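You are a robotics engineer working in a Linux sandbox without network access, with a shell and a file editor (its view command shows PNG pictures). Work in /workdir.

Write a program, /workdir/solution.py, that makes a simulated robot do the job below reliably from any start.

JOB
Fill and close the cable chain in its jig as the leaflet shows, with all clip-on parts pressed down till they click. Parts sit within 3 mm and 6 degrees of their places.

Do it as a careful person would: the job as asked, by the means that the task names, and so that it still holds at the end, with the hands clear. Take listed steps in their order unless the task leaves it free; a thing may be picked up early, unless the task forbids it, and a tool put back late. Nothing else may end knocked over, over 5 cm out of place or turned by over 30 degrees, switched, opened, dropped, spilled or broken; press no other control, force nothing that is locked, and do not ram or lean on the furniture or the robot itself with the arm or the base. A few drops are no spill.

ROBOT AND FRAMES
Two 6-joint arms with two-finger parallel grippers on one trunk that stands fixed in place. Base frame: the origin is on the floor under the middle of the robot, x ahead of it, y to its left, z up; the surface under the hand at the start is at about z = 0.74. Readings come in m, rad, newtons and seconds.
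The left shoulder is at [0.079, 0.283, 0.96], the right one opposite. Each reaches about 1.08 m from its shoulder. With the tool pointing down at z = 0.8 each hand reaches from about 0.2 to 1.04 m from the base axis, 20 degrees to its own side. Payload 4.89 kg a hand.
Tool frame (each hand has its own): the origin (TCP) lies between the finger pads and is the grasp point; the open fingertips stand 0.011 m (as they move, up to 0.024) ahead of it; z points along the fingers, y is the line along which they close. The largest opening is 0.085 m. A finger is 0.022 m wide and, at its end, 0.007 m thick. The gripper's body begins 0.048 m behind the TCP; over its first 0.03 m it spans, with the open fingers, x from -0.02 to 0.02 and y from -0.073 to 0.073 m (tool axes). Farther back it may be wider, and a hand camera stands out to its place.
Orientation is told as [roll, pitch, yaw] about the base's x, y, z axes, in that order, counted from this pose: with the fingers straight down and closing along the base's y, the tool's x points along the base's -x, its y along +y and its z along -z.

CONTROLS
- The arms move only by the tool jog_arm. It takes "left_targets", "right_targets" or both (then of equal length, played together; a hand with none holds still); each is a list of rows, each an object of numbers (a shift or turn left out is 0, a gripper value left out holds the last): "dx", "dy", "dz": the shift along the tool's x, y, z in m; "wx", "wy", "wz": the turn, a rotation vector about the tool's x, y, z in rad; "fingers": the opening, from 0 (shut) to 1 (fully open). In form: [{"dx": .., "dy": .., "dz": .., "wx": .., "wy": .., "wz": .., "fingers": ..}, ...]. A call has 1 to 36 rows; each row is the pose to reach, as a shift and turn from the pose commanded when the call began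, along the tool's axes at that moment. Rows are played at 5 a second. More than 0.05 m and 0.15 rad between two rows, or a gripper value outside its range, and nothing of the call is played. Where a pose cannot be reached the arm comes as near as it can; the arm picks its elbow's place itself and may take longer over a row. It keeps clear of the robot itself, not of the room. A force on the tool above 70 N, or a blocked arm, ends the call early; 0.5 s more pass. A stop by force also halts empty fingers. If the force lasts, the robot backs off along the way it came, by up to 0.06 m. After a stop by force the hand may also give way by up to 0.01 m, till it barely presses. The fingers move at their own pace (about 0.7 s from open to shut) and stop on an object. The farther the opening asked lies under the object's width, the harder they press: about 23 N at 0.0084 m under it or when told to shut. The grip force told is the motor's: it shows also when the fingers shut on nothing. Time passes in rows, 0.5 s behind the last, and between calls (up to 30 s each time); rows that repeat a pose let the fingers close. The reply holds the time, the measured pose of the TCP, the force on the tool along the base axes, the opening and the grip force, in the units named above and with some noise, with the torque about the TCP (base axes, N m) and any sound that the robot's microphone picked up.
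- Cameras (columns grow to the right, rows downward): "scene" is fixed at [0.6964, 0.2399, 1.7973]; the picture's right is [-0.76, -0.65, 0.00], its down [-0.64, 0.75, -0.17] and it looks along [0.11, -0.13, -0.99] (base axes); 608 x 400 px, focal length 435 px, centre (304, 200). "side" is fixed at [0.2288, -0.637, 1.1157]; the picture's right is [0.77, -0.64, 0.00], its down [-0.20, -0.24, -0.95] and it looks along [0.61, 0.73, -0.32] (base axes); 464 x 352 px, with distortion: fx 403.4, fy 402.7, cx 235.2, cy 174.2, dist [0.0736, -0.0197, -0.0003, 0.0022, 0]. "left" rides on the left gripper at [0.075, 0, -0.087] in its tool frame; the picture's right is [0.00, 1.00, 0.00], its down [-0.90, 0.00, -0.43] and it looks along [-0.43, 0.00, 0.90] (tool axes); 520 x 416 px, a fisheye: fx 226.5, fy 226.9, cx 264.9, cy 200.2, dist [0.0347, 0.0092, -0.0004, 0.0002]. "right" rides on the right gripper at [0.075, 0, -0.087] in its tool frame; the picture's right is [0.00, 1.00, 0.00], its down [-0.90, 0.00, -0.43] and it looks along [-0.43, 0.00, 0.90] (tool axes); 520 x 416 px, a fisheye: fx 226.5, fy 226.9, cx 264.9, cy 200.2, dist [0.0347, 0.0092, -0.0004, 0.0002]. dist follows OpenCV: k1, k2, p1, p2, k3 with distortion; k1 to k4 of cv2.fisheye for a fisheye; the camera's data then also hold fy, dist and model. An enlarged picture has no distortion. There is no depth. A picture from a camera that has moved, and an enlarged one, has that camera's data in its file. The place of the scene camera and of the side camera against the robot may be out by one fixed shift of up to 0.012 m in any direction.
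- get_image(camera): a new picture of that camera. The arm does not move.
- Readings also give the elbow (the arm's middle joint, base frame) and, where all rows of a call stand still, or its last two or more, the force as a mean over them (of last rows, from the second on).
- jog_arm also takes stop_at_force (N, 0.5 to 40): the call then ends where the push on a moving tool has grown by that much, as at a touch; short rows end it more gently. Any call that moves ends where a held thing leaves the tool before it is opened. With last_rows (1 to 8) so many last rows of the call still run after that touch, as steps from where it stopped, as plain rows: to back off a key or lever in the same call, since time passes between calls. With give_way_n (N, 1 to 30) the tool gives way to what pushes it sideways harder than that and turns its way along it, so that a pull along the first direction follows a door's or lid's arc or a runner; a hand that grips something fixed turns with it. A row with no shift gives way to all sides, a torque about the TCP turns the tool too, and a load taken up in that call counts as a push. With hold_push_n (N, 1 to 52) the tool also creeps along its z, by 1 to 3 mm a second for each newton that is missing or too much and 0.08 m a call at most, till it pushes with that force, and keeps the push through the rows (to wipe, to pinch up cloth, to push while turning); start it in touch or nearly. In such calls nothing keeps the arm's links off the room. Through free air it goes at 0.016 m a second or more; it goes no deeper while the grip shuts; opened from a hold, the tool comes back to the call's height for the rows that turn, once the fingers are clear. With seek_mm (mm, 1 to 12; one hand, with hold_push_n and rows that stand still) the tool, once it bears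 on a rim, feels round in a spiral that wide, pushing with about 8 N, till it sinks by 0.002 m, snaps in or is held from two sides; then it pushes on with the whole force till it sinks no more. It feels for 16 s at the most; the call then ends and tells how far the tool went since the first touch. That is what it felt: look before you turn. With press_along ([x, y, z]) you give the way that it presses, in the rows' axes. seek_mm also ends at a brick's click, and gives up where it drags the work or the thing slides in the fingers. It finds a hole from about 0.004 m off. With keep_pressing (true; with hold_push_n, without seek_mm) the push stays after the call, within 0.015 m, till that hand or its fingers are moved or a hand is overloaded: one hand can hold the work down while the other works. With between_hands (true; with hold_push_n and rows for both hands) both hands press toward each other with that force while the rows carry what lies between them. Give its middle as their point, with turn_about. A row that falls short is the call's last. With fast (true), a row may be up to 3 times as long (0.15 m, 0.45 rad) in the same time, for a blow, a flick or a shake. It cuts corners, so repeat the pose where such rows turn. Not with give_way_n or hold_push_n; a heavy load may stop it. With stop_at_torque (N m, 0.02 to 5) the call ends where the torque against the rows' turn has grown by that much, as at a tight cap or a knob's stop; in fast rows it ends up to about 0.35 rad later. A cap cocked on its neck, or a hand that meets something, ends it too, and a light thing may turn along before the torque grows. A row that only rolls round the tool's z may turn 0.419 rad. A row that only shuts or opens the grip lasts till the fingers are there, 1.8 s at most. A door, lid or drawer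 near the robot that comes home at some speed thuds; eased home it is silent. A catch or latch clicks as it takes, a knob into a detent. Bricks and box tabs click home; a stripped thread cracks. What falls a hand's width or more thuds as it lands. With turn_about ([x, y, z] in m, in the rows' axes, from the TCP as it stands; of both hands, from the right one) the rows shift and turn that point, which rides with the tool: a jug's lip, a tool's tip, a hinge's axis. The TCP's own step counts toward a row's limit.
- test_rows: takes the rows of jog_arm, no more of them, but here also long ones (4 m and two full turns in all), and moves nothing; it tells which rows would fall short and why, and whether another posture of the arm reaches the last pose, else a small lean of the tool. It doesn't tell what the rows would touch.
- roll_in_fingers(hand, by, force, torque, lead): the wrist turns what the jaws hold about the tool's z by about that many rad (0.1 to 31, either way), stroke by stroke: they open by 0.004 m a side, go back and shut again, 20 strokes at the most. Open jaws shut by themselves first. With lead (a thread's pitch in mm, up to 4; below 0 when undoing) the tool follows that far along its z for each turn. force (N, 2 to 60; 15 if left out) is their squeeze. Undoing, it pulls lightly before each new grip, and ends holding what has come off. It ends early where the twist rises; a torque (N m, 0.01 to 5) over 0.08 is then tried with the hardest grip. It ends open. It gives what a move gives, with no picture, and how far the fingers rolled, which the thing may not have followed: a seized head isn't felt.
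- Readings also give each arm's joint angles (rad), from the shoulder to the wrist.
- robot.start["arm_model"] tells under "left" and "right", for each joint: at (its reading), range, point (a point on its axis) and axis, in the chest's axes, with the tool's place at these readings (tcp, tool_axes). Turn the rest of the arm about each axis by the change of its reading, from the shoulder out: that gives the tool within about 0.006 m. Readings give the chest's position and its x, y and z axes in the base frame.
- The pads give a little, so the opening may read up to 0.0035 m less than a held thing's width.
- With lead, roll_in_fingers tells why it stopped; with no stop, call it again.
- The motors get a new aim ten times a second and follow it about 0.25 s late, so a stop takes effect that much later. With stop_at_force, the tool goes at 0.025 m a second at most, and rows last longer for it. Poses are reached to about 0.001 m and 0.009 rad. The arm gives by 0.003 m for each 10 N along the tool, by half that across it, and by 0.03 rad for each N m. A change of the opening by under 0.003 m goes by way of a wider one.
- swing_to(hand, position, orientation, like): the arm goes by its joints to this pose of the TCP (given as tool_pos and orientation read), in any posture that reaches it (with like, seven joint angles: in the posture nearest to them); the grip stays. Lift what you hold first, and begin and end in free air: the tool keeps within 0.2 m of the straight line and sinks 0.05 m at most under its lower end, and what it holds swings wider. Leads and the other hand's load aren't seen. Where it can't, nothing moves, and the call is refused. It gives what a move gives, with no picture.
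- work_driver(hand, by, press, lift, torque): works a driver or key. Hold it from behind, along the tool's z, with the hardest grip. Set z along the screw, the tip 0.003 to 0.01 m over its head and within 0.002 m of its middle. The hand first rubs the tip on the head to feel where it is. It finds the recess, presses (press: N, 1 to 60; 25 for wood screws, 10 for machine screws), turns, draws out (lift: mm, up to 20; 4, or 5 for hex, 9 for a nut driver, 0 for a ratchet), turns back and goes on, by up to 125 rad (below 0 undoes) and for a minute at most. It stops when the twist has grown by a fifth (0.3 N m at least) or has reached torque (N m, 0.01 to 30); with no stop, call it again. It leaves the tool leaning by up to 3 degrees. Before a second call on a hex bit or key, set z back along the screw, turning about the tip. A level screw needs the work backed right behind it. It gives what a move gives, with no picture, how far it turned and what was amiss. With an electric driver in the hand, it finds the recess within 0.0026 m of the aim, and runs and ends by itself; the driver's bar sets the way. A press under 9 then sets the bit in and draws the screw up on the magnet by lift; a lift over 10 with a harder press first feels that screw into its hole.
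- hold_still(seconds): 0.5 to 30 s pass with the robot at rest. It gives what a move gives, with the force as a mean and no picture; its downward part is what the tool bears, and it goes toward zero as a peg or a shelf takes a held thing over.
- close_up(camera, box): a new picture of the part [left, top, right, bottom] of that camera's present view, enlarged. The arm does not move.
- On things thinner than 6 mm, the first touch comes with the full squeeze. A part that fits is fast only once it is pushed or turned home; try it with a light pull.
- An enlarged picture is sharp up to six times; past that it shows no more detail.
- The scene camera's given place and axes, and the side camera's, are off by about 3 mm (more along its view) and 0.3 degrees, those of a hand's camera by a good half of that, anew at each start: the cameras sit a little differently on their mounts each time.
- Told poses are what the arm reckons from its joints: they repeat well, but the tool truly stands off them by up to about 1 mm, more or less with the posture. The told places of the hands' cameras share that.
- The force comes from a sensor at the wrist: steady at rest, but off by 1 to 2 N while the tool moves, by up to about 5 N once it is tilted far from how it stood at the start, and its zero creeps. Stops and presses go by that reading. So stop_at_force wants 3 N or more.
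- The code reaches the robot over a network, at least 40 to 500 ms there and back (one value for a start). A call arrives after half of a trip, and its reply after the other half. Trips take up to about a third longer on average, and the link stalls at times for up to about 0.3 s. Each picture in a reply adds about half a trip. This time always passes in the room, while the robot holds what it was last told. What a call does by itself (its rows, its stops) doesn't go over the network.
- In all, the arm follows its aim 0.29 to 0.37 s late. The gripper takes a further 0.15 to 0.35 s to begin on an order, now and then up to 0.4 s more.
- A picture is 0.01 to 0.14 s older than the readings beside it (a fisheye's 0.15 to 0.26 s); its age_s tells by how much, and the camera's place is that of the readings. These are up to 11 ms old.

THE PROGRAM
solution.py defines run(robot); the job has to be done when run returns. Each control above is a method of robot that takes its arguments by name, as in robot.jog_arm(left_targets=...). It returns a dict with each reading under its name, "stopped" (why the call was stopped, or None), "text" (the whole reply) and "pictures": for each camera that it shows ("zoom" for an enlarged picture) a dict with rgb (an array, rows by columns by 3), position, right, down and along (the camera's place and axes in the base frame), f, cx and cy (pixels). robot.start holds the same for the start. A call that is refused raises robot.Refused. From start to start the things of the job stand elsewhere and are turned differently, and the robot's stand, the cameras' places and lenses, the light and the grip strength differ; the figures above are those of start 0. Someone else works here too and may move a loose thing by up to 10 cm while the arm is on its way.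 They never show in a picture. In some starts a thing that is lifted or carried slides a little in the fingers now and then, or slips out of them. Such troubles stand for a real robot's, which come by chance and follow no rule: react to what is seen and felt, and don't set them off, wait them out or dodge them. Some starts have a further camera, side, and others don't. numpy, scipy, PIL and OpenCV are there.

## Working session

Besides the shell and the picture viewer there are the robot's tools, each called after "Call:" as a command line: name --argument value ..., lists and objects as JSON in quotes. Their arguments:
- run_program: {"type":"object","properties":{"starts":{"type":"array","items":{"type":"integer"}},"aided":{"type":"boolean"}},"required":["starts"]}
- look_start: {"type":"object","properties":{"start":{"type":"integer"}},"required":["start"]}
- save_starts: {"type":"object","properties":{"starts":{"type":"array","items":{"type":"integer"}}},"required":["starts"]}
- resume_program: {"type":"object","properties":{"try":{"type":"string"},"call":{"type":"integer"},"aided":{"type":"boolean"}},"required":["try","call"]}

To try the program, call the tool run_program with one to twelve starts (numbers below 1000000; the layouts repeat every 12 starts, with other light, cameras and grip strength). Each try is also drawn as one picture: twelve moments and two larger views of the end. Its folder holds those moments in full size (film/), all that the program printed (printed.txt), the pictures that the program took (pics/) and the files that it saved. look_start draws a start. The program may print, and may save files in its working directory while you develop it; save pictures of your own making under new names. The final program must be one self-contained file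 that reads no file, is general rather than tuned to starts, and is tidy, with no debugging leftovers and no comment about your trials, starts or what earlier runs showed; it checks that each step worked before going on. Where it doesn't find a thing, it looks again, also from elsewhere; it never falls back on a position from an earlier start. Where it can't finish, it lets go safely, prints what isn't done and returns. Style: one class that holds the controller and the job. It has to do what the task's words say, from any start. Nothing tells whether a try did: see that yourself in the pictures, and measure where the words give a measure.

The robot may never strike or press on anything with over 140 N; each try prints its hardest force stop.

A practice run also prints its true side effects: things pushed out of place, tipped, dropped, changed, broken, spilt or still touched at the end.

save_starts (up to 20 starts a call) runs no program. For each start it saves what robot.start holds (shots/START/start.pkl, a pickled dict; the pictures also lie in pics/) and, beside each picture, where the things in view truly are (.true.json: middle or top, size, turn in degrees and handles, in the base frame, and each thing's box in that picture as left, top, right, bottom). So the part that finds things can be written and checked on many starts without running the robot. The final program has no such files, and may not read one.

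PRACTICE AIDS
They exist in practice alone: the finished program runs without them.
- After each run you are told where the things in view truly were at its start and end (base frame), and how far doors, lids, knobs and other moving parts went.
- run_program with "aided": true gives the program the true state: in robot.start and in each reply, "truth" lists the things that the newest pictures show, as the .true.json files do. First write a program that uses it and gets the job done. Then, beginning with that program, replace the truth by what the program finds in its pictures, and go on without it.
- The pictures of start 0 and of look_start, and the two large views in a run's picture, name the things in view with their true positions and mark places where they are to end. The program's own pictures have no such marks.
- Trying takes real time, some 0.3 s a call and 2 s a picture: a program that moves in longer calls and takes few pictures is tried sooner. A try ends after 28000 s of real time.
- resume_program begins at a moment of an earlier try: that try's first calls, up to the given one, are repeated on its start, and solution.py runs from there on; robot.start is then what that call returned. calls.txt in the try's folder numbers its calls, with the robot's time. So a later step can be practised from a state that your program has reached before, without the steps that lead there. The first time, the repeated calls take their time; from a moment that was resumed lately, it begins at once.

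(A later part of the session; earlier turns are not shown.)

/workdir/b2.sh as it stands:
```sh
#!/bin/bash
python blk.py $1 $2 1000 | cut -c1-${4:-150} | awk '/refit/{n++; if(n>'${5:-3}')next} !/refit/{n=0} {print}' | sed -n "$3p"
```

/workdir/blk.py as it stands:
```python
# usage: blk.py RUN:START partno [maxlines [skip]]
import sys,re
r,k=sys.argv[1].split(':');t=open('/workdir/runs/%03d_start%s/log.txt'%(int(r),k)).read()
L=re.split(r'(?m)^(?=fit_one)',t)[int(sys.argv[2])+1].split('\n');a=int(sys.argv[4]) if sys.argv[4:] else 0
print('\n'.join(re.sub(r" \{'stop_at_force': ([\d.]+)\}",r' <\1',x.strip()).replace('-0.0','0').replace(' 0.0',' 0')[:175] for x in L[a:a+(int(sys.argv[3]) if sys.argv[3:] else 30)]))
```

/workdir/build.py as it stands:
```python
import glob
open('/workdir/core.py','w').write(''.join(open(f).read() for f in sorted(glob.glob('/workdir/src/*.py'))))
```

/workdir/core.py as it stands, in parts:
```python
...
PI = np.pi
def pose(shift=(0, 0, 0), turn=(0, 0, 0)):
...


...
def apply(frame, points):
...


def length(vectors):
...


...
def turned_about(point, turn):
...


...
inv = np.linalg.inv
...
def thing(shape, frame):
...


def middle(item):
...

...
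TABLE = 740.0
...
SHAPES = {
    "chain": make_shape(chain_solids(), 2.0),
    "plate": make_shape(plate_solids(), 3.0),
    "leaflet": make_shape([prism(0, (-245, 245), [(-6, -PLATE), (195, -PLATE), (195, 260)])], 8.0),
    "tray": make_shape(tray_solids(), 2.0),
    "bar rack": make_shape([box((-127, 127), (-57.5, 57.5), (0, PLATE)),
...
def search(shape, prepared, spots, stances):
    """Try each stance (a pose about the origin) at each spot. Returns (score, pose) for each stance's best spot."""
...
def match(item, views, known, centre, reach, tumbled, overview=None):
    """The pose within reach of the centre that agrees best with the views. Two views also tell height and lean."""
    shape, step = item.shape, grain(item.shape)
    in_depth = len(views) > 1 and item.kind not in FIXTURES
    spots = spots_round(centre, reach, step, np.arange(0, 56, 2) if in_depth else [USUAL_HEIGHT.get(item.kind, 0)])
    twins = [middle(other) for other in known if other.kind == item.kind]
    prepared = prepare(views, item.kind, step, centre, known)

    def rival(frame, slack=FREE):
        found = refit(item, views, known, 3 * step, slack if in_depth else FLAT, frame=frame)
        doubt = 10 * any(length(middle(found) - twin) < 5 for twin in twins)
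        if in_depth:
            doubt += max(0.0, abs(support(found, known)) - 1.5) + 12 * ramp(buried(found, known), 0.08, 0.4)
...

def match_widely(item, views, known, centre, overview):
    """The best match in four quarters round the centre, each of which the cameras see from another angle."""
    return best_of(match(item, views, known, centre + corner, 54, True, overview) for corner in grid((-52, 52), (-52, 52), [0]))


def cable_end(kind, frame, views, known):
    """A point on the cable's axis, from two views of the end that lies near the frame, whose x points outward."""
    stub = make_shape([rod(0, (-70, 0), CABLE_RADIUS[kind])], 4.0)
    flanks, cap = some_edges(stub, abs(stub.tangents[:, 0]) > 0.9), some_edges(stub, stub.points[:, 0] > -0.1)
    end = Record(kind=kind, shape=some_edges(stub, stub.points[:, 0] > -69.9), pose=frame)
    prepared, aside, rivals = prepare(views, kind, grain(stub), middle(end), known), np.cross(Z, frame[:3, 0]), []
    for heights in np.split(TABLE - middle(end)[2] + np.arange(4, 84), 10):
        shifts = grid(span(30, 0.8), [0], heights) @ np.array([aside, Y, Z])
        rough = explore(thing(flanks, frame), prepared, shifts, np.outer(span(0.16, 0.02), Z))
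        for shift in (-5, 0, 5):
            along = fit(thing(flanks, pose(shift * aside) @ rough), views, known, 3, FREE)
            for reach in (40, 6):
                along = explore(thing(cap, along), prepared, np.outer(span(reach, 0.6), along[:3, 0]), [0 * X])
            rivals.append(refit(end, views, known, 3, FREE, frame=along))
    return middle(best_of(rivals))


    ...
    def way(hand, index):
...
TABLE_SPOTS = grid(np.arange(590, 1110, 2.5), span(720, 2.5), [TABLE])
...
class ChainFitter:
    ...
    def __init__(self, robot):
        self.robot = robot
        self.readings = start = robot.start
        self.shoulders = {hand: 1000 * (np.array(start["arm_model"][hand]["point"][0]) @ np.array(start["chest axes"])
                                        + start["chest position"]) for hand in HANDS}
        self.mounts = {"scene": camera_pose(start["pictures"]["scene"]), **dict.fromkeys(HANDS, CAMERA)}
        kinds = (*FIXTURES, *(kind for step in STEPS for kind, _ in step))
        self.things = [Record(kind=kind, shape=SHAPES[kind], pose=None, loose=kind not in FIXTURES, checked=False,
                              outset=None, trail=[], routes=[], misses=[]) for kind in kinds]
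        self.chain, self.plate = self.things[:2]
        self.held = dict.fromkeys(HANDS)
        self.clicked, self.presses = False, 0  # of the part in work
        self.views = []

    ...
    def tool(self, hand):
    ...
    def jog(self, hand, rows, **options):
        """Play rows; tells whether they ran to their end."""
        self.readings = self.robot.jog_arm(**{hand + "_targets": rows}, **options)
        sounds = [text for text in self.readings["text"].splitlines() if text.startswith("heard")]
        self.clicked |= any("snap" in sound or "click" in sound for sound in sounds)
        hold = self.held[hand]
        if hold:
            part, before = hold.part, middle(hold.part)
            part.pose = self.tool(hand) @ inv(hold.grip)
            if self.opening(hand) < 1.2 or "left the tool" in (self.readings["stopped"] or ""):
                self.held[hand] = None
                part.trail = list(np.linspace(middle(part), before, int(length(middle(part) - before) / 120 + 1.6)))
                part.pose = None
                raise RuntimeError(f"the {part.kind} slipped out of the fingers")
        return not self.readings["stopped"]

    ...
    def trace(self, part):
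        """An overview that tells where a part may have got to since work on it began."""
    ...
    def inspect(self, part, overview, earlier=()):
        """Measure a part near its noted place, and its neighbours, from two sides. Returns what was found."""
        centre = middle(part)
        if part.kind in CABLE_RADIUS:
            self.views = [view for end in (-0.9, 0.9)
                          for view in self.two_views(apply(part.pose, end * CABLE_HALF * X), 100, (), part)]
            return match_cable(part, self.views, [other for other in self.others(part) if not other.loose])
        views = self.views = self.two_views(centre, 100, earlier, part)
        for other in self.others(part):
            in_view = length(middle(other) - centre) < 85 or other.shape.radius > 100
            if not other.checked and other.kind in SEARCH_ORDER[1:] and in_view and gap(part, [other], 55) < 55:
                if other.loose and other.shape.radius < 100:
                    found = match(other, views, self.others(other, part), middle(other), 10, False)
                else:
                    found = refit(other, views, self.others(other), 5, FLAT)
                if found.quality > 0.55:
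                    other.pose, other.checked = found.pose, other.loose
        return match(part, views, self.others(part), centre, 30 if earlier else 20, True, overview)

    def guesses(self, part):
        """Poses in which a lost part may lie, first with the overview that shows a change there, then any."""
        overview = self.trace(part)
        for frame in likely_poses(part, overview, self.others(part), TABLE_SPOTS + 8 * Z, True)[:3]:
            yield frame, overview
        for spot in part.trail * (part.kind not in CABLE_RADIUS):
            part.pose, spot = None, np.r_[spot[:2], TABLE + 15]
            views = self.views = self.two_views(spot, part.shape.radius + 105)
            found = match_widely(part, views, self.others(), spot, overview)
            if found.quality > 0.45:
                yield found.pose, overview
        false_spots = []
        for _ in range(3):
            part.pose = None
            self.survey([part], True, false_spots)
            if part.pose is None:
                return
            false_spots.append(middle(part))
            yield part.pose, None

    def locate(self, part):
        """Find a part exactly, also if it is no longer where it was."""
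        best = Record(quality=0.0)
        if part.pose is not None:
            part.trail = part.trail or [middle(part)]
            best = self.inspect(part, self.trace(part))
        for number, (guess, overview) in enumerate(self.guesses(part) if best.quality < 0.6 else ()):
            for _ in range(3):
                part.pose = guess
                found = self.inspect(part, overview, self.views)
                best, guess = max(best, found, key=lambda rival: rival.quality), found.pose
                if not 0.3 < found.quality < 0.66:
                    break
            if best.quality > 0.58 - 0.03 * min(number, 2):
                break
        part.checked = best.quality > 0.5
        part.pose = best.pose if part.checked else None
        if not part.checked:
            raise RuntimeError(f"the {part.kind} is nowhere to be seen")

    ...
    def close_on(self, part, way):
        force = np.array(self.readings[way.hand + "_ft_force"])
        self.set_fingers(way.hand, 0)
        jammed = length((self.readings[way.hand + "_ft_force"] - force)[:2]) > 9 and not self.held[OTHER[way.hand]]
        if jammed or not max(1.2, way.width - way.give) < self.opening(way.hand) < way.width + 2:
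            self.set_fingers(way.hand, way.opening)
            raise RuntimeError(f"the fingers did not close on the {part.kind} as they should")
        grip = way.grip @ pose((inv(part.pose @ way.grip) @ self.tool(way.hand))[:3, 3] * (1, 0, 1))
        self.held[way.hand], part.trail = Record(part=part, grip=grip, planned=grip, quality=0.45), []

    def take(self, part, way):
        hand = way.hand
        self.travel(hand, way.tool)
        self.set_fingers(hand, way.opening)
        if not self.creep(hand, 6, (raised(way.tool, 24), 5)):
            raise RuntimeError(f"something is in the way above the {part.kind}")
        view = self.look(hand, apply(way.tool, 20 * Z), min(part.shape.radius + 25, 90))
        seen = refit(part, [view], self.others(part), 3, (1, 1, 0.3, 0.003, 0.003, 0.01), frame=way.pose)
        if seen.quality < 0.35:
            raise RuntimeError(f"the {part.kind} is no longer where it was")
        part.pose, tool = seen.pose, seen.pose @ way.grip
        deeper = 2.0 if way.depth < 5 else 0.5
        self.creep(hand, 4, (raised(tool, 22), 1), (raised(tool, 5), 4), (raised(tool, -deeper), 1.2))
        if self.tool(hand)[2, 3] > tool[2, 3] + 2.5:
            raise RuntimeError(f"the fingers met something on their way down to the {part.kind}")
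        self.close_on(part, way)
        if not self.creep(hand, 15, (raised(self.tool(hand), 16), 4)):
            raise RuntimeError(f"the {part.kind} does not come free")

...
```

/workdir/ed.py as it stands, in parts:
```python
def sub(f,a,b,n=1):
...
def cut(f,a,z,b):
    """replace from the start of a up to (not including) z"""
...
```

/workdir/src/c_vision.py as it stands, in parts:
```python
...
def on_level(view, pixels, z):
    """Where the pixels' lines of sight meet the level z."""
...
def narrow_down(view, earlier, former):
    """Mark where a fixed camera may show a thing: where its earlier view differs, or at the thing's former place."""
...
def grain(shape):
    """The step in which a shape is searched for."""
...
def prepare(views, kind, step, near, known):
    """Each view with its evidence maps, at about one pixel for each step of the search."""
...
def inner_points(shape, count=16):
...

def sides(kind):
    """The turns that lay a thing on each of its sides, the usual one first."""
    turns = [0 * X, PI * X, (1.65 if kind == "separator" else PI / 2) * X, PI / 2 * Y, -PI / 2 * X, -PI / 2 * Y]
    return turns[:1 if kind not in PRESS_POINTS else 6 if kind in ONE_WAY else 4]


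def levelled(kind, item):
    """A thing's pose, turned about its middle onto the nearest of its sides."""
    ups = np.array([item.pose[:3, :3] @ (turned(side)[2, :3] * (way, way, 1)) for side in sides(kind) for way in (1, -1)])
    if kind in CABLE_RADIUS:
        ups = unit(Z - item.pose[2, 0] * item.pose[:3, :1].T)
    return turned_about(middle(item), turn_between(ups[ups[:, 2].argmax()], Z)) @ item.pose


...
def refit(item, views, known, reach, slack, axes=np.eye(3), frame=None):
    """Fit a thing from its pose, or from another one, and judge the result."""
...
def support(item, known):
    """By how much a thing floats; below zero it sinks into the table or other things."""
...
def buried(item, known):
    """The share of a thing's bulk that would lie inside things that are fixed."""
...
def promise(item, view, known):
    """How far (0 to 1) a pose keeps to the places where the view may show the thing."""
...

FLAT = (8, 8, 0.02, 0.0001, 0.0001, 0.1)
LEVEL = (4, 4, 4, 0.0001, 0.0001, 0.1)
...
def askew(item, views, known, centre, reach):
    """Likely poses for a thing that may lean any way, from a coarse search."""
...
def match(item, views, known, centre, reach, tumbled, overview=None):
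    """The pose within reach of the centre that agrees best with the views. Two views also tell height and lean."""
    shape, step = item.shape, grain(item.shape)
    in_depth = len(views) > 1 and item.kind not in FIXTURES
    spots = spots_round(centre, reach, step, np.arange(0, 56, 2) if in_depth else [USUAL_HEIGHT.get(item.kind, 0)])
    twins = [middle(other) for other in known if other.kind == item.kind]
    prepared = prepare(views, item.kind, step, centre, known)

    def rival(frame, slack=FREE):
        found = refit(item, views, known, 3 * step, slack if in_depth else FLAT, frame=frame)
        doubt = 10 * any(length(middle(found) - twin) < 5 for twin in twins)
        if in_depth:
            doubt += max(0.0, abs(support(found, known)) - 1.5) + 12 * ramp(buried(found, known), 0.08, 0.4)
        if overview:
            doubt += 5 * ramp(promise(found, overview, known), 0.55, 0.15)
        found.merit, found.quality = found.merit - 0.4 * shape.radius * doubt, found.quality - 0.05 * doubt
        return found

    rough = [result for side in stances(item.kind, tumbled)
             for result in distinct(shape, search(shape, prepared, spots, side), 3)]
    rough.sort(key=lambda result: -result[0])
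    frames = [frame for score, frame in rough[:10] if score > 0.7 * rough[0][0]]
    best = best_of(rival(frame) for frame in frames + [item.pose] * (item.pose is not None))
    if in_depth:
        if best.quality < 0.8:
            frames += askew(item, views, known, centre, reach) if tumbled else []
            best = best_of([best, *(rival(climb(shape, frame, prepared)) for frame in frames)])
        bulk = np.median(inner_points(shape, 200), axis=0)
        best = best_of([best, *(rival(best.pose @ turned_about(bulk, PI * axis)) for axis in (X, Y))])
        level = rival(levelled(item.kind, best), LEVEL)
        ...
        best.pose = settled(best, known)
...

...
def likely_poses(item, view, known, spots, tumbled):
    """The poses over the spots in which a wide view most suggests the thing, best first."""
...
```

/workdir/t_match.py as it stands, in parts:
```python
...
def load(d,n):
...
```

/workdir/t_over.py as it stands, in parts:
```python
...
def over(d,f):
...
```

View /workdir/pics/a.png

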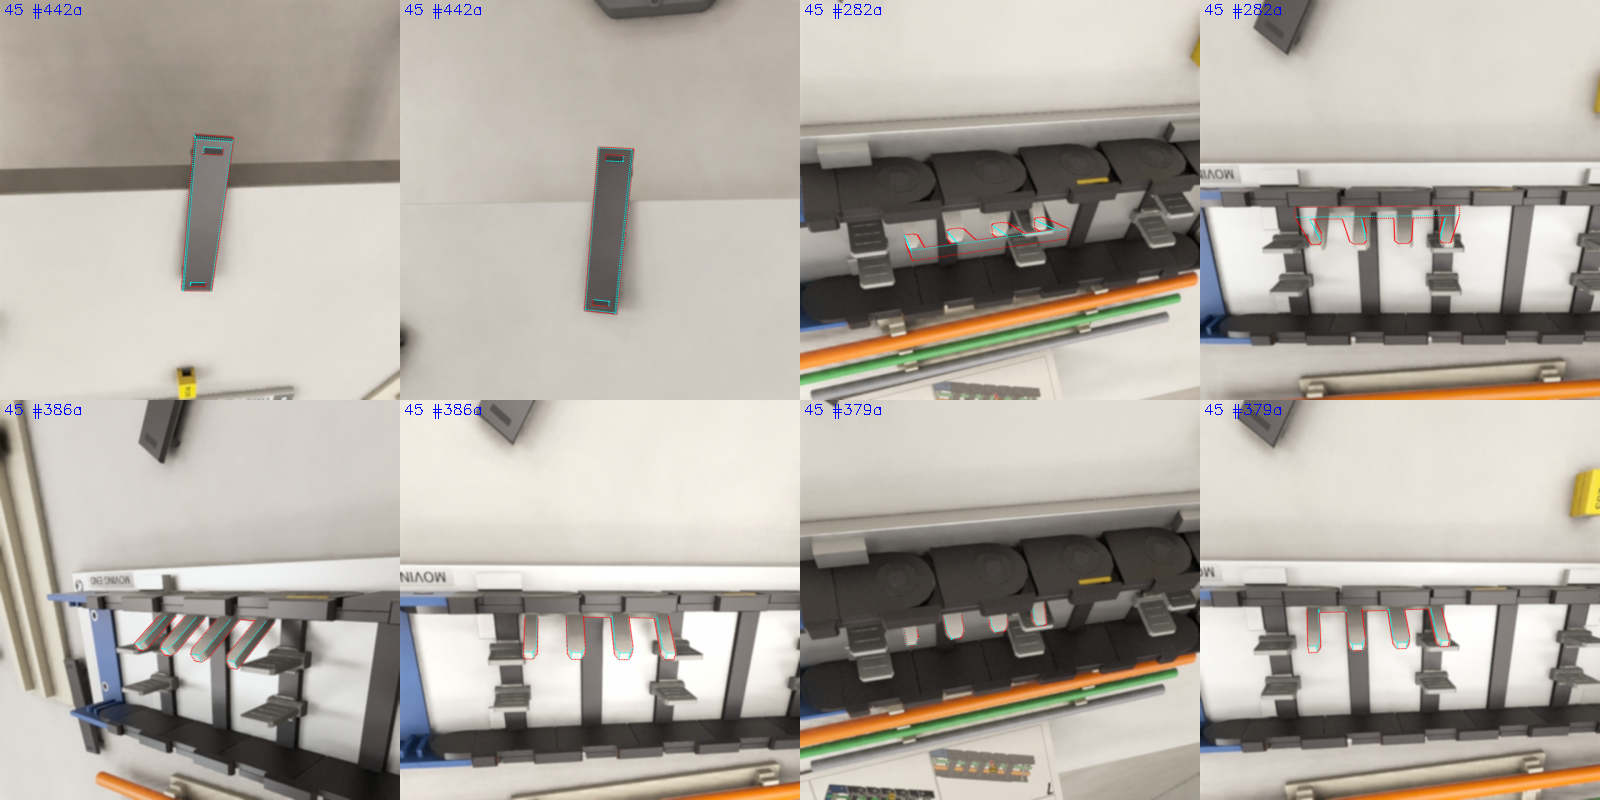

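```bash
cd /workdir && python - <<'E'
from ed import *
cut('c','def sides(kind):','def levelled(','''def sides(kind):
    """The turns that lay a thing on each side that it rests on, the usual one first."""
    more = {"separator": [1.65 * X], "marker": [PI / 2 * X], "comb": [], "crossbar": [],
            **dict.fromkeys(("black bracket", "blue bracket"), [PI / 2 * X, -PI / 2 * X, -PI / 2 * Y])}
    return [0 * X, PI * X, PI / 2 * Y, *more[kind]] if kind in more else [0 * X]


''')
sub('c','''    prepared = prepare(views, item.kind, step, centre, known)

    def rival''','''    guides = views + [overview] * bool(overview) * STEER
    prepared = prepare(guides, item.kind, step, centre, known)

    def rival''')
sub('c','frames += askew(item, views, known','frames += askew(item, guides, known')
sub('c','FLAT = (8,','STEER = 1\nFLAT = (8,')
E
python build.py; cat > t_steer.py <<'E'
from t_over import *
import re
core.STEER=int(sys.argv[1]);reach=int(sys.argv[2])
C={'22:43':[281,289,294,295,296,223,209],'22:45':[281,282,283,293,295,336,337,338,339,379,384,385,386,180,181,182],'22:42':[205,227,272,367]}
for k,N in C.items():
  d=rd(k);o=[]
  for n in N:
    while True:
        f=load(d,n)
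        if f.what=='match' and f.args.get('over'):break
        n+=1
    a=f.args;it=Record(kind=f.kind,shape=SHAPES[f.kind],pose=None)
    r=core.match(it,f.views,f.known,a['centre'],reach,True,over(d,f)[0])
    err=lambda p:min(length(apply(p,it.shape.middle)-1000*np.array(t['centre'])) for t in f.truth)
    o.append(f"#{n}{f.kind[:2]} {err(f.pose):.0f}>{err(r.pose):.0f} q{r.quality:.2f}")
  print(*o,sep=' | ',flush=True)
E
(timeout 570 python t_steer.py 0 40 > /tmp/e0.txt 2>&1 & timeout 570 python t_steer.py 1 40 > /tmp/e1.txt 2>&1; wait); cat /tmp/e0.txt; echo; cat /tmp/e1.txt;  ./b2.sh 22:42 17 '1,22' 170 2 | grep -v ' chain q'; ./b2.sh 22:43 5 '9,40' 170 2 | grep -v ' chain q'
```

```text
#281co 30>62 q0.13 | #289co 34>35 q0.02 | #294co 3>3 q0.62 | #295co 31>60 q0.37 | #296co 1>1 q0.69 | #223se 1>1 q0.82 | #209se 0>0 q0.83
#281co 69>74 q0.02 | #282co 28>24 q0.38 | #283co 35>54 q-0.12 | #293co 35>77 q-0.01 | #295co 8>2 q0.47 | #336co 70>79 q-0.01 | #337co 24>43 q0.20 | #338co 20>61 q-0.10 | #339co 4>54 q0.18 | #379co 1>18 q0.29 | #384co 20>51 q0.05 | #385co 0>46 q0.06 | #386co 1>50 q0.26 | #181se 1>1 q0.64 | #181se 1>1 q0.64 | #183se 1>1 q0.70
#205se 0>0 q0.77 | #227se 1>1 q0.72 | #273co 1>1 q0.78 | #367cr 1>1 q0.78

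#281co 30>30 q0.28 | #289co 34>44 q0.17 | #294co 3>1 q0.74 | #295co 31>40 q0.42 | #296co 1>8 q0.40 | #223se 1>1 q0.82 | #209se 0>0 q0.83
#281co 69>1 q0.89 | #282co 28>21 q0.46 | #283co 35>1 q0.85 | #293co 35>1 q0.89 | #295co 8>9 q0.34 | #336co 70>1 q0.87 | #337co 24>25 q0.35 | #338co 20>38 q0.28 | #339co 4>1 q0.85 | #379co 1>14 q0.46 | #384co 20>1 q0.88 | #385co 0>0 q0.83 | #386co 1>50 q0.26 | #181se 1>1 q0.64 | #181se 1>1 q0.64 | #183se 1>1 q0.70
#205se 0>1 q0.76 | #227se 1>1 q0.73 | #273co 1>2 q0.74 | #367cr 1>1 q0.78
fit_one crossbar  c975 t2598 real2385 cpu454 MB508
advance crossbar  c975
refit#382 bar rack q0.52 m623 [799.6 -400.0 740.0][0.0 0 0.5] moved [-0.7 0.7 0][0 0 0.5]
match#383 crossbar q0.79 m412 [697.1 -275.4 740.0][0 0 113.2] 10s P1.00 ERR?
pick_up crossbar seat 1.4 c984
take crossbar right cost 0.3+0.5 w19.8/31.8 tilt 15 tip[0.0 4.5 7.9] c984
refit#384 crossbar q0.93 m168 [697.1 -275.2 739.9][-0.1 0 -66.8] moved [-0.1 0.2 0][0 0.1 0] ERR?
shut w19.9 F[-0.2 0.9 -1.0]
insert crossbar right cost 0.4+0.5 w19.8/24.8 tilt 15 tip[0.0 4.5 7.9]  c992
DROPPED at row 8
Trying again: the crossbar slipped out of the fingers.
check_chain c993
advance crossbar  c999
likely#386 crossbar q0.00 m0 [760.6 -201.7 793.5][90.0 0 18.3] [762.5 -207.5] [805.0 -197.5] [802.5 -132.5] [807.5 -132.5] ERR?
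match#387 crossbar q0.77 m310 [796.7 -198.7 761.3][35.6 -2.5 -66.0] 12s P0.87 ERR?
pick_up crossbar seat 3.7 c1008
take crossbar right cost 0.6+0.5 w19.8/31.8 tilt 21 tip[0.0 4.5 7.9] c1008
refit#388 crossbar q0.78 m113 [796.2 -198.7 761.3][-35.7 2.5 113.9] moved [-0.5 0 0][0.0 -0.1 0] ERR?
shut w19.9 F[-0.1 0.8 -1.1]
insert crossbar right cost 0.4+0.5 w19.8/24.8 tilt 15 tip[0.0 4.5 7.9]  c1016
refit#389 crossbar q0.65 m76 [868.4 -99.0 822.0][3.3 0.1 -90.0] moved [0.9 0.2 -2.6][0.0 -3.0 -0.3] ERR?
insert separator right cost 0.7+0.4 w3.2/8.2 tilt 30 tip[-10.1 0 30.6]  c262
DROPPED at row 10
Trying again: the separator slipped out of the fingers.
check_chain c263
advance separator  c269
likely#222 separator q0.00 m0 [860.0 -132.5 783.0][180.0 0 142.9] [860.0 -132.5] [800.0 225.0] [862.5 -130.0] [1060.0 702.5] ERR [-12.0 16.5 10.5] yaw -112.0 tilt 95
match#223 separator q0.82 m138 [855.5 -143.0 756.8][94.5 0 67.9] 1s P0.58 ERR [-0.4 -0.6 0.4] yaw -112.0 tilt 95
pick_up separator pass 8.7 c278
take separator right cost 0.8+0.8 w22.0/34.0 tilt 5 tip[0.0 2.0 4.0] c278
refit#224 separator q0.28 m0 [855.6 -143.3 756.7][-94.5 0 -111.9] moved [0.2 -0.2 0][0.0 0 0.1] ERR [-0.2 -0.8 0.4] yaw -112.0 tilt 95
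Trying again: the separator is no longer where it was.
check_chain c283
advance separator  c289
match#226 separator q0.84 m143 [855.4 -143.0 756.7][94.5 0 68.1] 1s P0.58 ERR [-0.4 -0.5 0.4] yaw -112.0 tilt 95
pick_up separator pass 12.7 c298
take separator right cost 2.8+0.8 w22.0/34.0 tilt 5 tip[0.0 2.0 4.0] c298
refit#227 separator q0.28 m-3 [855.3 -143.2 756.7][-94.5 0 -111.8] moved [-0.1 -0.2 0][0.0 0 0.1] ERR [-0.5 -0.7 0.4] yaw -112.0 tilt 95
Trying again: the separator is no longer where it was.
check_chain c303
advance separator  c309
match#229 separator q0.85 m143 [855.5 -143.1 756.5][94.5 0 68.2] 1s P0.58 ERR [-0.3 -0.5 0.2] yaw -112.0 tilt 95
pick_up separator pass 16.8 c318
take separator right cost 4.6+0.8 w22.0/34.0 tilt 5 tip[0.0 2.0 4.0] c318
refit#230 separator q0.92 m45 [855.7 -143.3 756.6][-94.5 0 -111.8] moved [0.2 -0.3 0][0.0 0 0] ERR [-0.1 -0.8 0.2] yaw -112.0 tilt 95
shut w22.0 F[0.0 0.5 0.6]
hand_over separator pass 16.8 c326
refit#231 separator q0.66 m29 [748.9 99.1 851.0][-36.1 -5.0 2.5] moved [-0.3 0.2 0.5][0.2 1.1 -0.1] ERR [0.2 0.3 0.1] yaw 2.0 tilt 36
refit#232 separator q0.85 m69 [748.8 98.9 851.0][-36.0 -5.6 1.4] moved [-0.1 -0.2 0][0.1 -0.6 -1.1] ERR [0.2 0.1 0.1] yaw 2.0 tilt 36
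shut w3.3 F[-0.6 -0.7 0.7]
```

```bash
cd /workdir && (timeout 570 python t_steer.py 2 40 > /tmp/e0.txt 2>&1 & timeout 570 python t_steer.py 2 25 > /tmp/e1.txt 2>&1; wait); cat /tmp/e0.txt; echo; cat /tmp/e1.txt; python look.py 22:42 387 389 22:43 224 230 296
```

```text
#281co 30>34 q0.26 | #289co 34>20 q0.34 | #294co 3>3 q0.62 | #295co 31>40 q0.42 | #296co 1>22 q0.36 | #223se 1>1 q0.82 | #209se 0>0 q0.83
#281co 69>0 q0.89 | #282co 28>24 q0.38 | #283co 35>1 q0.85 | #293co 35>2 q0.67 | #295co 8>1 q0.82 | #336co 70>1 q0.87 | #337co 24>21 q0.36 | #338co 20>1 q0.84 | #339co 4>1 q0.86 | #379co 1>14 q0.45 | #384co 20>1 q0.88 | #385co 0>0 q0.61 | #386co 1>1 q0.88 | #181se 1>1 q0.64 | #181se 1>1 q0.64 | #183se 1>1 q0.70
#205se 0>0 q0.75 | #227se 1>1 q0.73 | #273co 1>2 q0.74 | #367cr 1>1 q0.78

#281co 30>20 q0.43 | #289co 34>37 q0.31 | #294co 3>3 q0.62 | #295co 31>39 q0.17 | #296co 1>22 q0.36 | #223se 1>1 q0.82 | #209se 0>0 q0.83
#281co 69>25 q0.32 | #282co 28>26 q0.39 | #283co 35>1 q0.85 | #293co 35>26 q0.37 | #295co 8>1 q0.82 | #336co 70>25 q0.33 | #337co 24>19 q0.47 | #338co 20>1 q0.84 | #339co 4>1 q0.86 | #379co 1>14 q0.45 | #384co 20>1 q0.88 | #385co 0>0 q0.61 | #386co 1>1 q0.88 | #181se 1>1 q0.64 | #181se 1>1 q0.64 | #183se 1>1 q0.70
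#205se 0>0 q0.75 | #227se 1>1 q0.73 | #273co 1>2 q0.74 | #367cr 1>1 q0.78
```

View /workdir/pics/a.png

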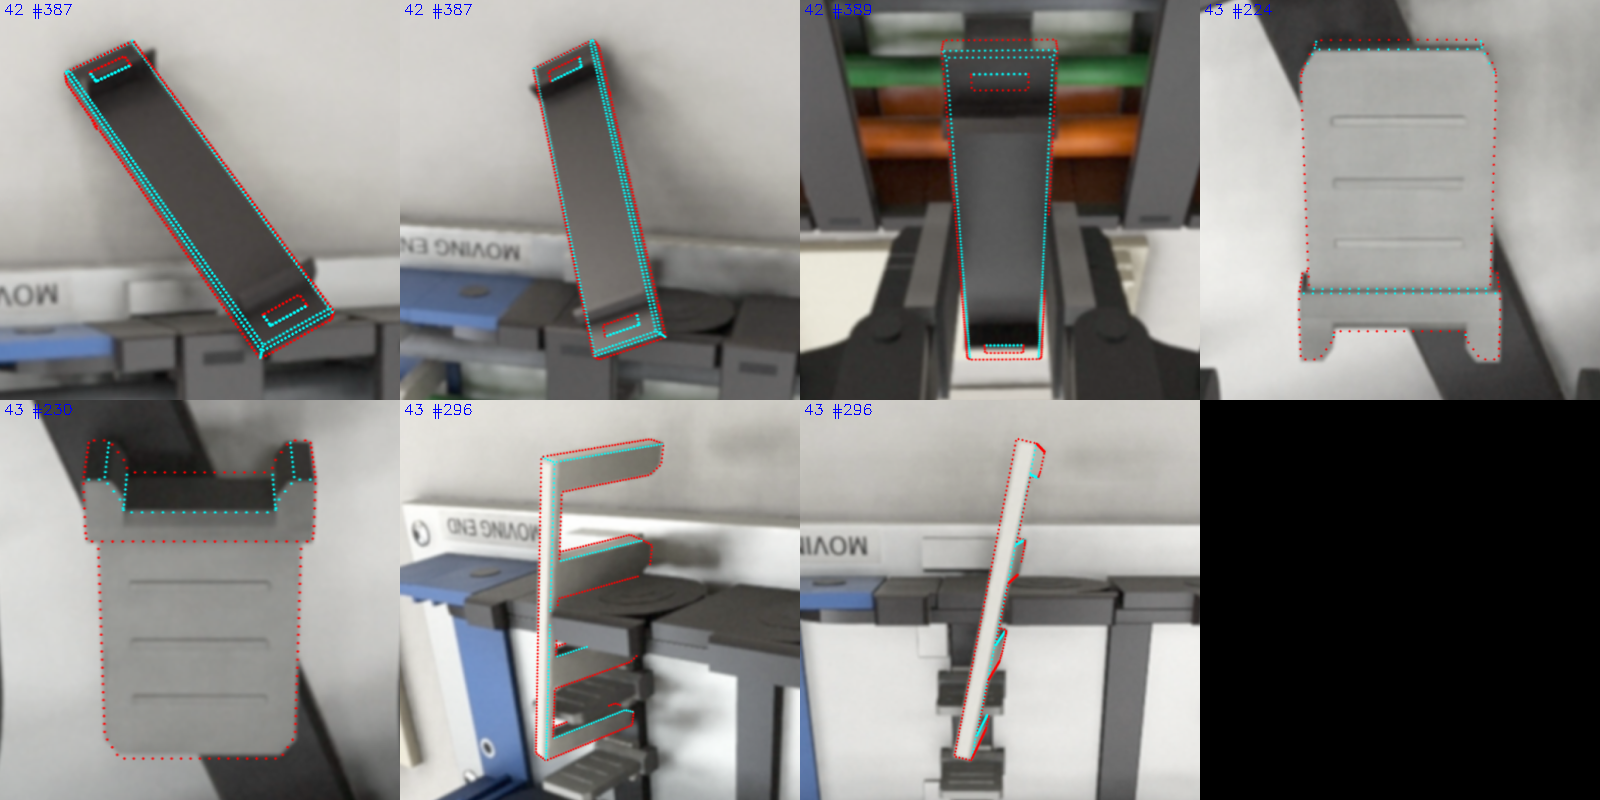

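```bash
cd /workdir && grep -h -B1 "is no longer where it was" runs/01[4-9]_*/log.txt runs/02*/log.txt | grep refit | cut -c7-150; cat > t_flip.py <<'E'
from t_over import *
d=rd('22:42');f=load(d,387);it=f.item;o=over(d,f)[0]
bulk=np.median(inner_points(it.shape,200),axis=0);print(bulk)
for fr in (it.pose,it.pose@turned_about(bulk,PI*X),it.pose@turned_about(bulk,PI*Y),it.pose@turned_about((0,0,9.5),PI*Y)):
    r=refit(it,f.views,f.known,3*grain(it.shape),FREE,frame=fr);print(f'{r.quality:.2f} {r.merit:.0f}',sh(r.pose),support(r,f.known),buried(r,f.known),promise(r,o,f.known))
E
python t_flip.py
```

```text
refit#219 separator q0.29 m-4 [841.1 93.0 784.8][-49.2 49.0 32.8] moved [-0.0 0.1 -0.0][0.0 0.0 -0.0] ERR?
refit#220 black bracket q0.09 m-321 [755.1 -115.2 740.0][-0.0 -0.0 173.7] moved [0.2 0.1 0.0][0.0 0.0 -0.2] ERR?
refit#355 crossbar q0.03 m-296 [844.0 -546.3 740.1][-0.0 -0.0 79.3] moved [0.0 -0.7 0.0][0.0 -0.0 0.1] ERR?
refit#373 crossbar q0.00 m-299 [682.7 -311.7 740.0][0.0 -0.0 -95.1] moved [-0.1 0.3 -0.0][-0.0 -0.0 -0.0] ERR?
refit#345 crossbar q0.00 m-283 [1027.6 -435.7 740.0][0.0 0.0 136.9] moved [-0.1 0.2 -0.0][-0.0 0.0 -0.0] ERR?
refit#224 separator q0.28 m0 [855.6 -143.3 756.7][-94.5 0.0 -111.9] moved [0.2 -0.2 -0.0][0.0 -0.0 0.1] ERR [-0.2 -0.8 0.4] yaw -112.0 tilt 95
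refit#227 separator q0.28 m-3 [855.3 -143.2 756.7][-94.5 0.0 -111.8] moved [-0.1 -0.2 -0.0][0.0 -0.0 0.1] ERR [-0.5 -0.7 0.4] yaw -112.0 tilt 95
refit#236 black bracket q0.01 m-507 [676.8 -159.3 740.0][-0.0 -0.0 16.0] moved [0.5 -0.2 0.0][0.0 -0.0 0.0] ERR?
[-0.36  1.63  9.2 ]
0.77 306 [796.8 -199.1 761.4][35.8 -4.9 -67.8] -1.106022362460422 0.0 0.85065675
0.75 286 [787.2 -203.0 776.0][-144.5 0.6 -63.8] -0.8669485913304555 0.0 0.8744222
0.75 286 [787.2 -203.0 776.0][144.5 -0.6 116.2] -0.8770042078556628 0.0 0.87436616
0.75 286 [787.2 -203.0 776.0][144.5 -0.7 116.3] -0.8823824863423084 0.0 0.87459856
```

```bash
cd /workdir && python - <<'E'
from ed import *
sub('c','guides = views + [overview] * bool(overview) * STEER','guides = views + ([overview] * len(views) if overview else [])')
sub('c','STEER = 1\n','')
sub('f','if seen.quality < 0.35:','if seen.quality < 0.2:')
E
python build.py; cat > t_cen.py <<'E'
from t_over import *
import re
def centred(item, view,a):
    ch=narrow_down(view,a,[]).promise
    points, centre = on_level(view, np.argwhere(ch > 0.5)[:, ::-1], TABLE + 22), middle(item)
    for _ in range(4):
        centre = np.vstack([centre, points[length(points - centre) < 1.3 * item.shape.radius]]).mean(0)
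    return centre
for d in sorted(glob.glob('runs/022_*'))[int(sys.argv[1])::2]:
    t=open(d+'/log.txt').read();o=[]
    for m in re.finditer(r'likely#(\d+)',t):
        f=load(d,m[1])
        if 'cable' in f.kind:continue
        nxt=[x for x in re.finditer(r'match#(\d+) '+f.kind+r' q(\S+) .* P',t[m.end():m.end()+30000]) if float(x[2])>.58][0]
        c=middle(load(d,nxt[1]).item)
        v,b=over(d,f);R=likely_poses(f.item,v,f.known,TABLE_SPOTS+14*Z,True)
        e=[length((apply(r,f.item.shape.middle)-c)[:2]) for r in R]
        o.append(f"{f.kind[:4]} {length((middle(f.item)-c)[:2]):.0f}>{e[0]:.0f},{e[1]:.0f},{e[2]:.0f} c{length((centred(thing(f.item.shape,R[0]),v,b)-c)[:2]):.0f}")
    print(*o,sep=' | ')
E
(python t_cen.py 0 > /tmp/e0.txt 2>&1 & python t_cen.py 1 > /tmp/e1.txt 2>&1; wait); cat /tmp/e0.txt /tmp/e1.txt
```

```text
sepa 10>10,367,925 c4 | sepa 9>9,367,380 c5 | blac 1>1,11,82 c9 | blue 11>13,80,70 c11 | comb 15>14,124,148 c9 | cros 5>8,41,57 c13 | cros 4>6,49,61 c10 | cros 18>6,31,46 c11 | cros 32>4,68,70 c10 | mark 2>4,12,627 c4
sepa 1>4,19,19 c7 | blac 2>1,24,53 c18 | cros 1>3,21,18 c5 | cros 4>5,200,40 c4 | mark 2>2,19,28 c6
sepa 3>5,17,503 c6 | sepa 11>11,305,301 c5 | sepa 21>10,381,26 c6 | comb 34>27,373,53 c21 | cros 4>6,67,1042 c10 | cros 19>12,121,162 c5 | cros 6>8,16,71 c8 | mark 3>5,95,87 c10
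sepa 4>3,132,494 c6 | comb 3>3,14,138 c6 | comb 37>331,4,320 c333 | comb 37>332,4,322 c334 | comb 37>332,4,320 c333 | comb 37>332,4,320 c333 | comb 17>343,2,332 c344 | cros 7>5,21,1129 c28 | cros 4>4,6,52 c7 | cros 22>6,31,68 c6 | cros 33>10,28,195 c7 | cros 27>9,142,60 c8 | cros 3>5,19,50 c26
```

```bash
cd /workdir && python - <<'E'
from ed import *
cut('c','def match_widely(','def cable_end(','')
cut('f','        for spot in part.trail * (','        false_spots = []','')
sub('f','TABLE_SPOTS + 8 * Z','TABLE_SPOTS + 14 * Z')
sub('f','''        best = Record(quality=0.0)
        if part.pose is not None:
            part.trail = part.trail or [middle(part)]
            best = self.inspect(part, self.trace(part))
''','''        overview = self.trace(part)
        best = Record(quality=0.0) if part.pose is None else self.inspect(part, overview)
''')
sub('f','if not 0.3 < found.quality < 0.66:','if not 0.2 < found.quality < 0.66:')
sub('f','if best.quality > 0.58 - 0.03 * min(number, 2):','if best.quality > (0.58 if number < 2 else 0.5):')
sub('f','30 if earlier else 20','35 if earlier else 20')
sub('f','outset=None, trail=[], routes=[]','outset=None, routes=[]')
sub('f','''        self.held[way.hand], part.trail = Record(part=part, grip=grip, planned=grip, quality=0.45), []''','''        self.held[way.hand] = Record(part=part, grip=grip, planned=grip, quality=0.45)''')
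sub('f','''            part, before = hold.part, middle(hold.part)
            part.pose = self.tool(hand) @ inv(hold.grip)
''','''            hold.part.pose = self.tool(hand) @ inv(hold.grip)
''')
cut('f','''                self.held[hand] = None
                part.trail''','''        return not self.readings["stopped"]''','''                self.held[hand] = hold.part.pose = None
                raise RuntimeError(f"the {hold.part.kind} slipped out of the fingers")
''')
sub('f','''        """Poses in which a lost part may lie, first with the overview that shows a change there, then any."""''','''        """Poses in which a lost part may lie: where an overview, which comes along, has changed; then anywhere."""''')
sub('c','''    """The pose within reach of the centre that agrees best with the views. Two views also tell height and lean."""''','''    """The pose within reach of the centre that agrees best with the views.

    Two views also tell height and lean. An overview that has been narrowed down steers the search.
    """''')
E
python build.py; grep -n "trail" core.py; wc -l core.py; ./b2.sh 22:44 8 '1,40' 170 3; ./b2.sh 22:45 6 '1,40' 170 3
```

```text
1772 core.py
fit_one comb  c378 t800 real777 cpu154 MB279
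advance comb  c378
refit#262 tray q0.52 m1913 [793.9 127.2 740.0][0 0 10.9] moved [1.4 1.6 0][0 0 0.3]
match#263 comb q0.76 m268 [890.7 100.1 748.5][0 0 100.8] 2s ERR [-0.3 0.1 0.5] yaw -79.0 tilt 0
refit#264 orange cable q0.76 m406 [996.2 -38.5 763.0][0.0 0 96.1] moved [-0.3 3.8 0][0 0 1.8] ERR [0.2 -0.5 1.0] yaw 93.0 tilt 5
match#265 comb q0.75 m229 [882.6 143.5 748.8][0 0 100.5] 12s P1.00 ERR [-0.4 -0.5 0.8] yaw -79.0 tilt 0
pick_up comb seat 0.1 c387
take comb left cost 0+0.1 w5.0/17.0 tilt 0 tip[0.0 19.5 19.0] c387
refit#266 comb q0.90 m91 [883.1 143.6 748.8][0.0 0 100.6] moved [0.4 0.1 0][0 0 0.1] ERR [0.1 -0.4 0.8] yaw -79.0 tilt 0
shut w5.3 F[0.6 -0.5 -0.1]
insert comb left cost 0+0.1 w5.0/10.0 tilt 0 tip[0.0 19.5 19.0]  c395
refit#267 comb q0.92 m64 [870.8 10.5 818.8][-0.1 -0.7 90.5] moved [0 0 0.5][-0.3 -0.3 -0.1] ERR [0.7 0.3 -0.2] yaw -89.0 tilt 1
refit#268 comb q0.88 m59 [870.2 9.4 795.8][0.1 0.5 89.4] moved [-0.2 0 0.7][0 -0.2 0] ERR [0.2 -0.4 -0.2] yaw -90.0 tilt 1
refit#269 chain q0.86 m496 [870.1 -149.8 748.3][0.1 0.1 -89.7] moved [0 0.4 0.2][0.1 -0.1 0.4]
c403 left [849.5 10.3 824.8][0.0 0 0.4] F[0.8 0.1 -0.7] w4.8 <5 FORCE
refit#272 comb q0.93 m67 [869.1 11.1 820.4][-0.2 0 90.3] moved [-0.1 0 0.6][0 -0.2 0.1] ERR [0.0 0.1 0.4] yaw -90.0 tilt 0
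review_hold left  c407
refit#273 comb q0.83 m222 [868.4 10.9 820.1][0.3 0.3 90.3] moved [0.5 -0.1 0.3][0.4 0.5 0.1] ERR [-0.5 0 0.1] yaw -90.0 tilt 0
refit#274 comb q0.26 m-30 [895.6 11.4 822.8][-32.2 0 90.6] moved [-0.7 0.1 -0.6][0.1 -0.5 -0.2] ERR [17.0 0.3 0] yaw -90.0 tilt 0
refit#275 comb q0.23 m-47 [894.1 11.3 817.5][-27.3 0.1 90.5] moved [-0.3 0 -0.2][0.1 -1.4 -0.1] ERR [16.9 0.3 -4.5] yaw -90.0 tilt 0
c417 left [849.3 9.8 825.1][0.5 -0.2 0.4] F[0.8 -0.2 -0.7] w4.8 <5 FORCE
refit#285 comb q0.88 m61 [868.3 10.9 797.3][0.2 0.2 90.3] moved [-0.5 0.1 -0.2][-0.2 -0.1 0] ERR [0.4 0 0.3] yaw -90.0 tilt 0
refit#286 chain q0.90 m511 [870.6 -149.9 748.5][0.2 0 -89.5] moved [0.5 0.2 0.4][0.0 -0.2 0.5]
refit#287 comb q0.89 m61 [870.3 10.7 794.7][-0.2 0.2 90.8] moved [-0.5 0.1 -0.2][-0.2 -0.1 0] ERR [0.3 -0.2 0.7] yaw -89.0 tilt 0
c423 left [849.5 10.5 795.3][0.3 -0.5 0.4] F[1.2 -0.3 0.7] w4.8 <5 FORCE
c424 left [849.5 10.4 795.2][0.3 -0.6 0.4] F[0.7 -0.2 0.6] w4.8 <12 FORCE
ended at [0.3 0.5 -0.1][-0.3 -0.2 0.3] clicked False
refit#289 chain q0.87 m311 [869.7 -149.1 748.9][0.2 0.1 -89.8] moved [-0.5 1.0 0.8][0.1 -0.2 0.3]
refit#290 comb q0.94 m62 [869.5 10.9 752.1][0.0 0 90.5] moved [-0.6 0.5 0][0 0.1 0.5] ERR [0.5 -0.1 0.1] yaw -89.0 tilt 0
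MISFIT comb [0.5 0.5 -1.0] 0.4

fit_one black bracket  c269 t610 real594 cpu120 MB218
advance black bracket  c269
match#232 black bracket q0.84 m699 [696.1 -63.4 740.1][0 0 3.8] 3s P1.00 ERR [-0.9 0.6 0.3] yaw -176.0 tilt 0
pick_up black bracket seat 1.2 c278
take black bracket left cost 0+0.9 w4.0/16.0 tilt 0 tip[27.5 43.5 20.3] c278
refit#233 black bracket q0.84 m251 [696.9 -63.5 739.9][0 0 3.5] moved [0.8 -0.1 -0.1][0 0 -0.3] ERR [-0.1 0.5 0.2] yaw -176.0 tilt 0
shut w4.0 F[0.8 0.4 0.8]
insert black bracket left cost 0.1+0.9 w4.0/9.0 tilt 0 tip[27.5 43.5 20.3]  c288
refit#234 black bracket q0.78 m239 [870.3 52.6 819.8][-0.3 0.9 89.1] moved [0 -0.2 0][0.4 0.9 0.6] ERR [0.2 0.9 0.1] yaw -90.0 tilt 0
refit#235 black bracket q0.79 m245 [870.6 53.2 797.7][-0.1 0.2 90.1] moved [0.0 -0.2 -0.1][0.5 0.8 0.6] ERR [0.6 0.3 -0.1] yaw -89.0 tilt 1
refit#236 chain q0.89 m284 [868.9 -100.5 749.4][0.2 0.2 -90.0] moved [-1.2 -0.4 1.3][0.2 -0.2 0.1]
c296 left [825.1 79.9 831.5][0.5 -0.8 90.6] F[0.1 1.4 -0.4] w4.0 <5 FORCE
refit#239 black bracket q0.79 m242 [868.9 53.7 819.3][0.1 -0.4 90.0] moved [-0.1 -0.2 0][0.5 0.8 0.6] ERR [-0.1 0.6 -0.5] yaw -89.0 tilt 1
review_hold left  c300
refit#240 black bracket q0.76 m539 [868.6 53.6 819.4][0.4 0.2 90.2] moved [-0.1 0.2 -0.2][-0.3 0.6 -0.2] ERR [-0.2 0.7 -0.3] yaw -89.0 tilt 1
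refit#241 black bracket q0.46 m93 [868.0 55.2 818.2][1.4 -30.4 89.9] moved [4.3 0.5 -7.4][-0.7 4.3 -0.7] ERR [-0.6 -7.1 -4.1] yaw -89.0 tilt 1
refit#242 black bracket q0.46 m197 [868.4 56.8 811.2][0.8 -14.8 90.1] moved [-0.2 0.2 -1.5][-0.5 8.5 -0.4] ERR [-0.4 -0.9 -9.1] yaw -89.0 tilt 1
c311 left [825.3 80.7 791.9][0.3 -0.8 90.6] F[-0.8 4.6 0.5] w4.0 <5 heard: snap FORCE
ended at [0.8 0.9 -0.3][-0.2 0 0] clicked True
refit#252 chain q0.88 m536 [868.8 -100.3 749.0][0.2 0.2 -89.8] moved [-1.3 -0.2 0.9][0.2 -0.2 0.2]
refit#253 black bracket q0.87 m328 [868.6 53.3 748.5][-0.1 0.2 90.2] moved [-1.5 0.1 0.4][-0.2 -0.1 0.3] ERR [-0.4 0.4 -0.2] yaw -90.0 tilt 0
MISFIT black bracket [-0.3 0.4 -0.9] 0.4
```

```bash
cd /workdir && awk 'length>120{print FILENAME": "FNR": "length}' src/*.py; python -m pyflakes core.py 2>&1 | head; free -m | head -2
```

```text
src/b_models.py: 153: 125
src/c_vision.py: 169: 123
src/c_vision.py: 295: 122
src/c_vision.py: 339: 122
src/c_vision.py: 459: 122
src/d_arm.py: 92: 121
src/d_arm.py: 131: 122
src/d_arm.py: 200: 122
src/f_job.py: 156: 121
src/f_job.py: 244: 121
src/f_job.py: 582: 124
src/f_job.py: 653: 121
python3.13: No module named pyflakes
               total        used        free      shared  buff/cache   available
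Mem:            3984         397        3372          13         481        3587
```

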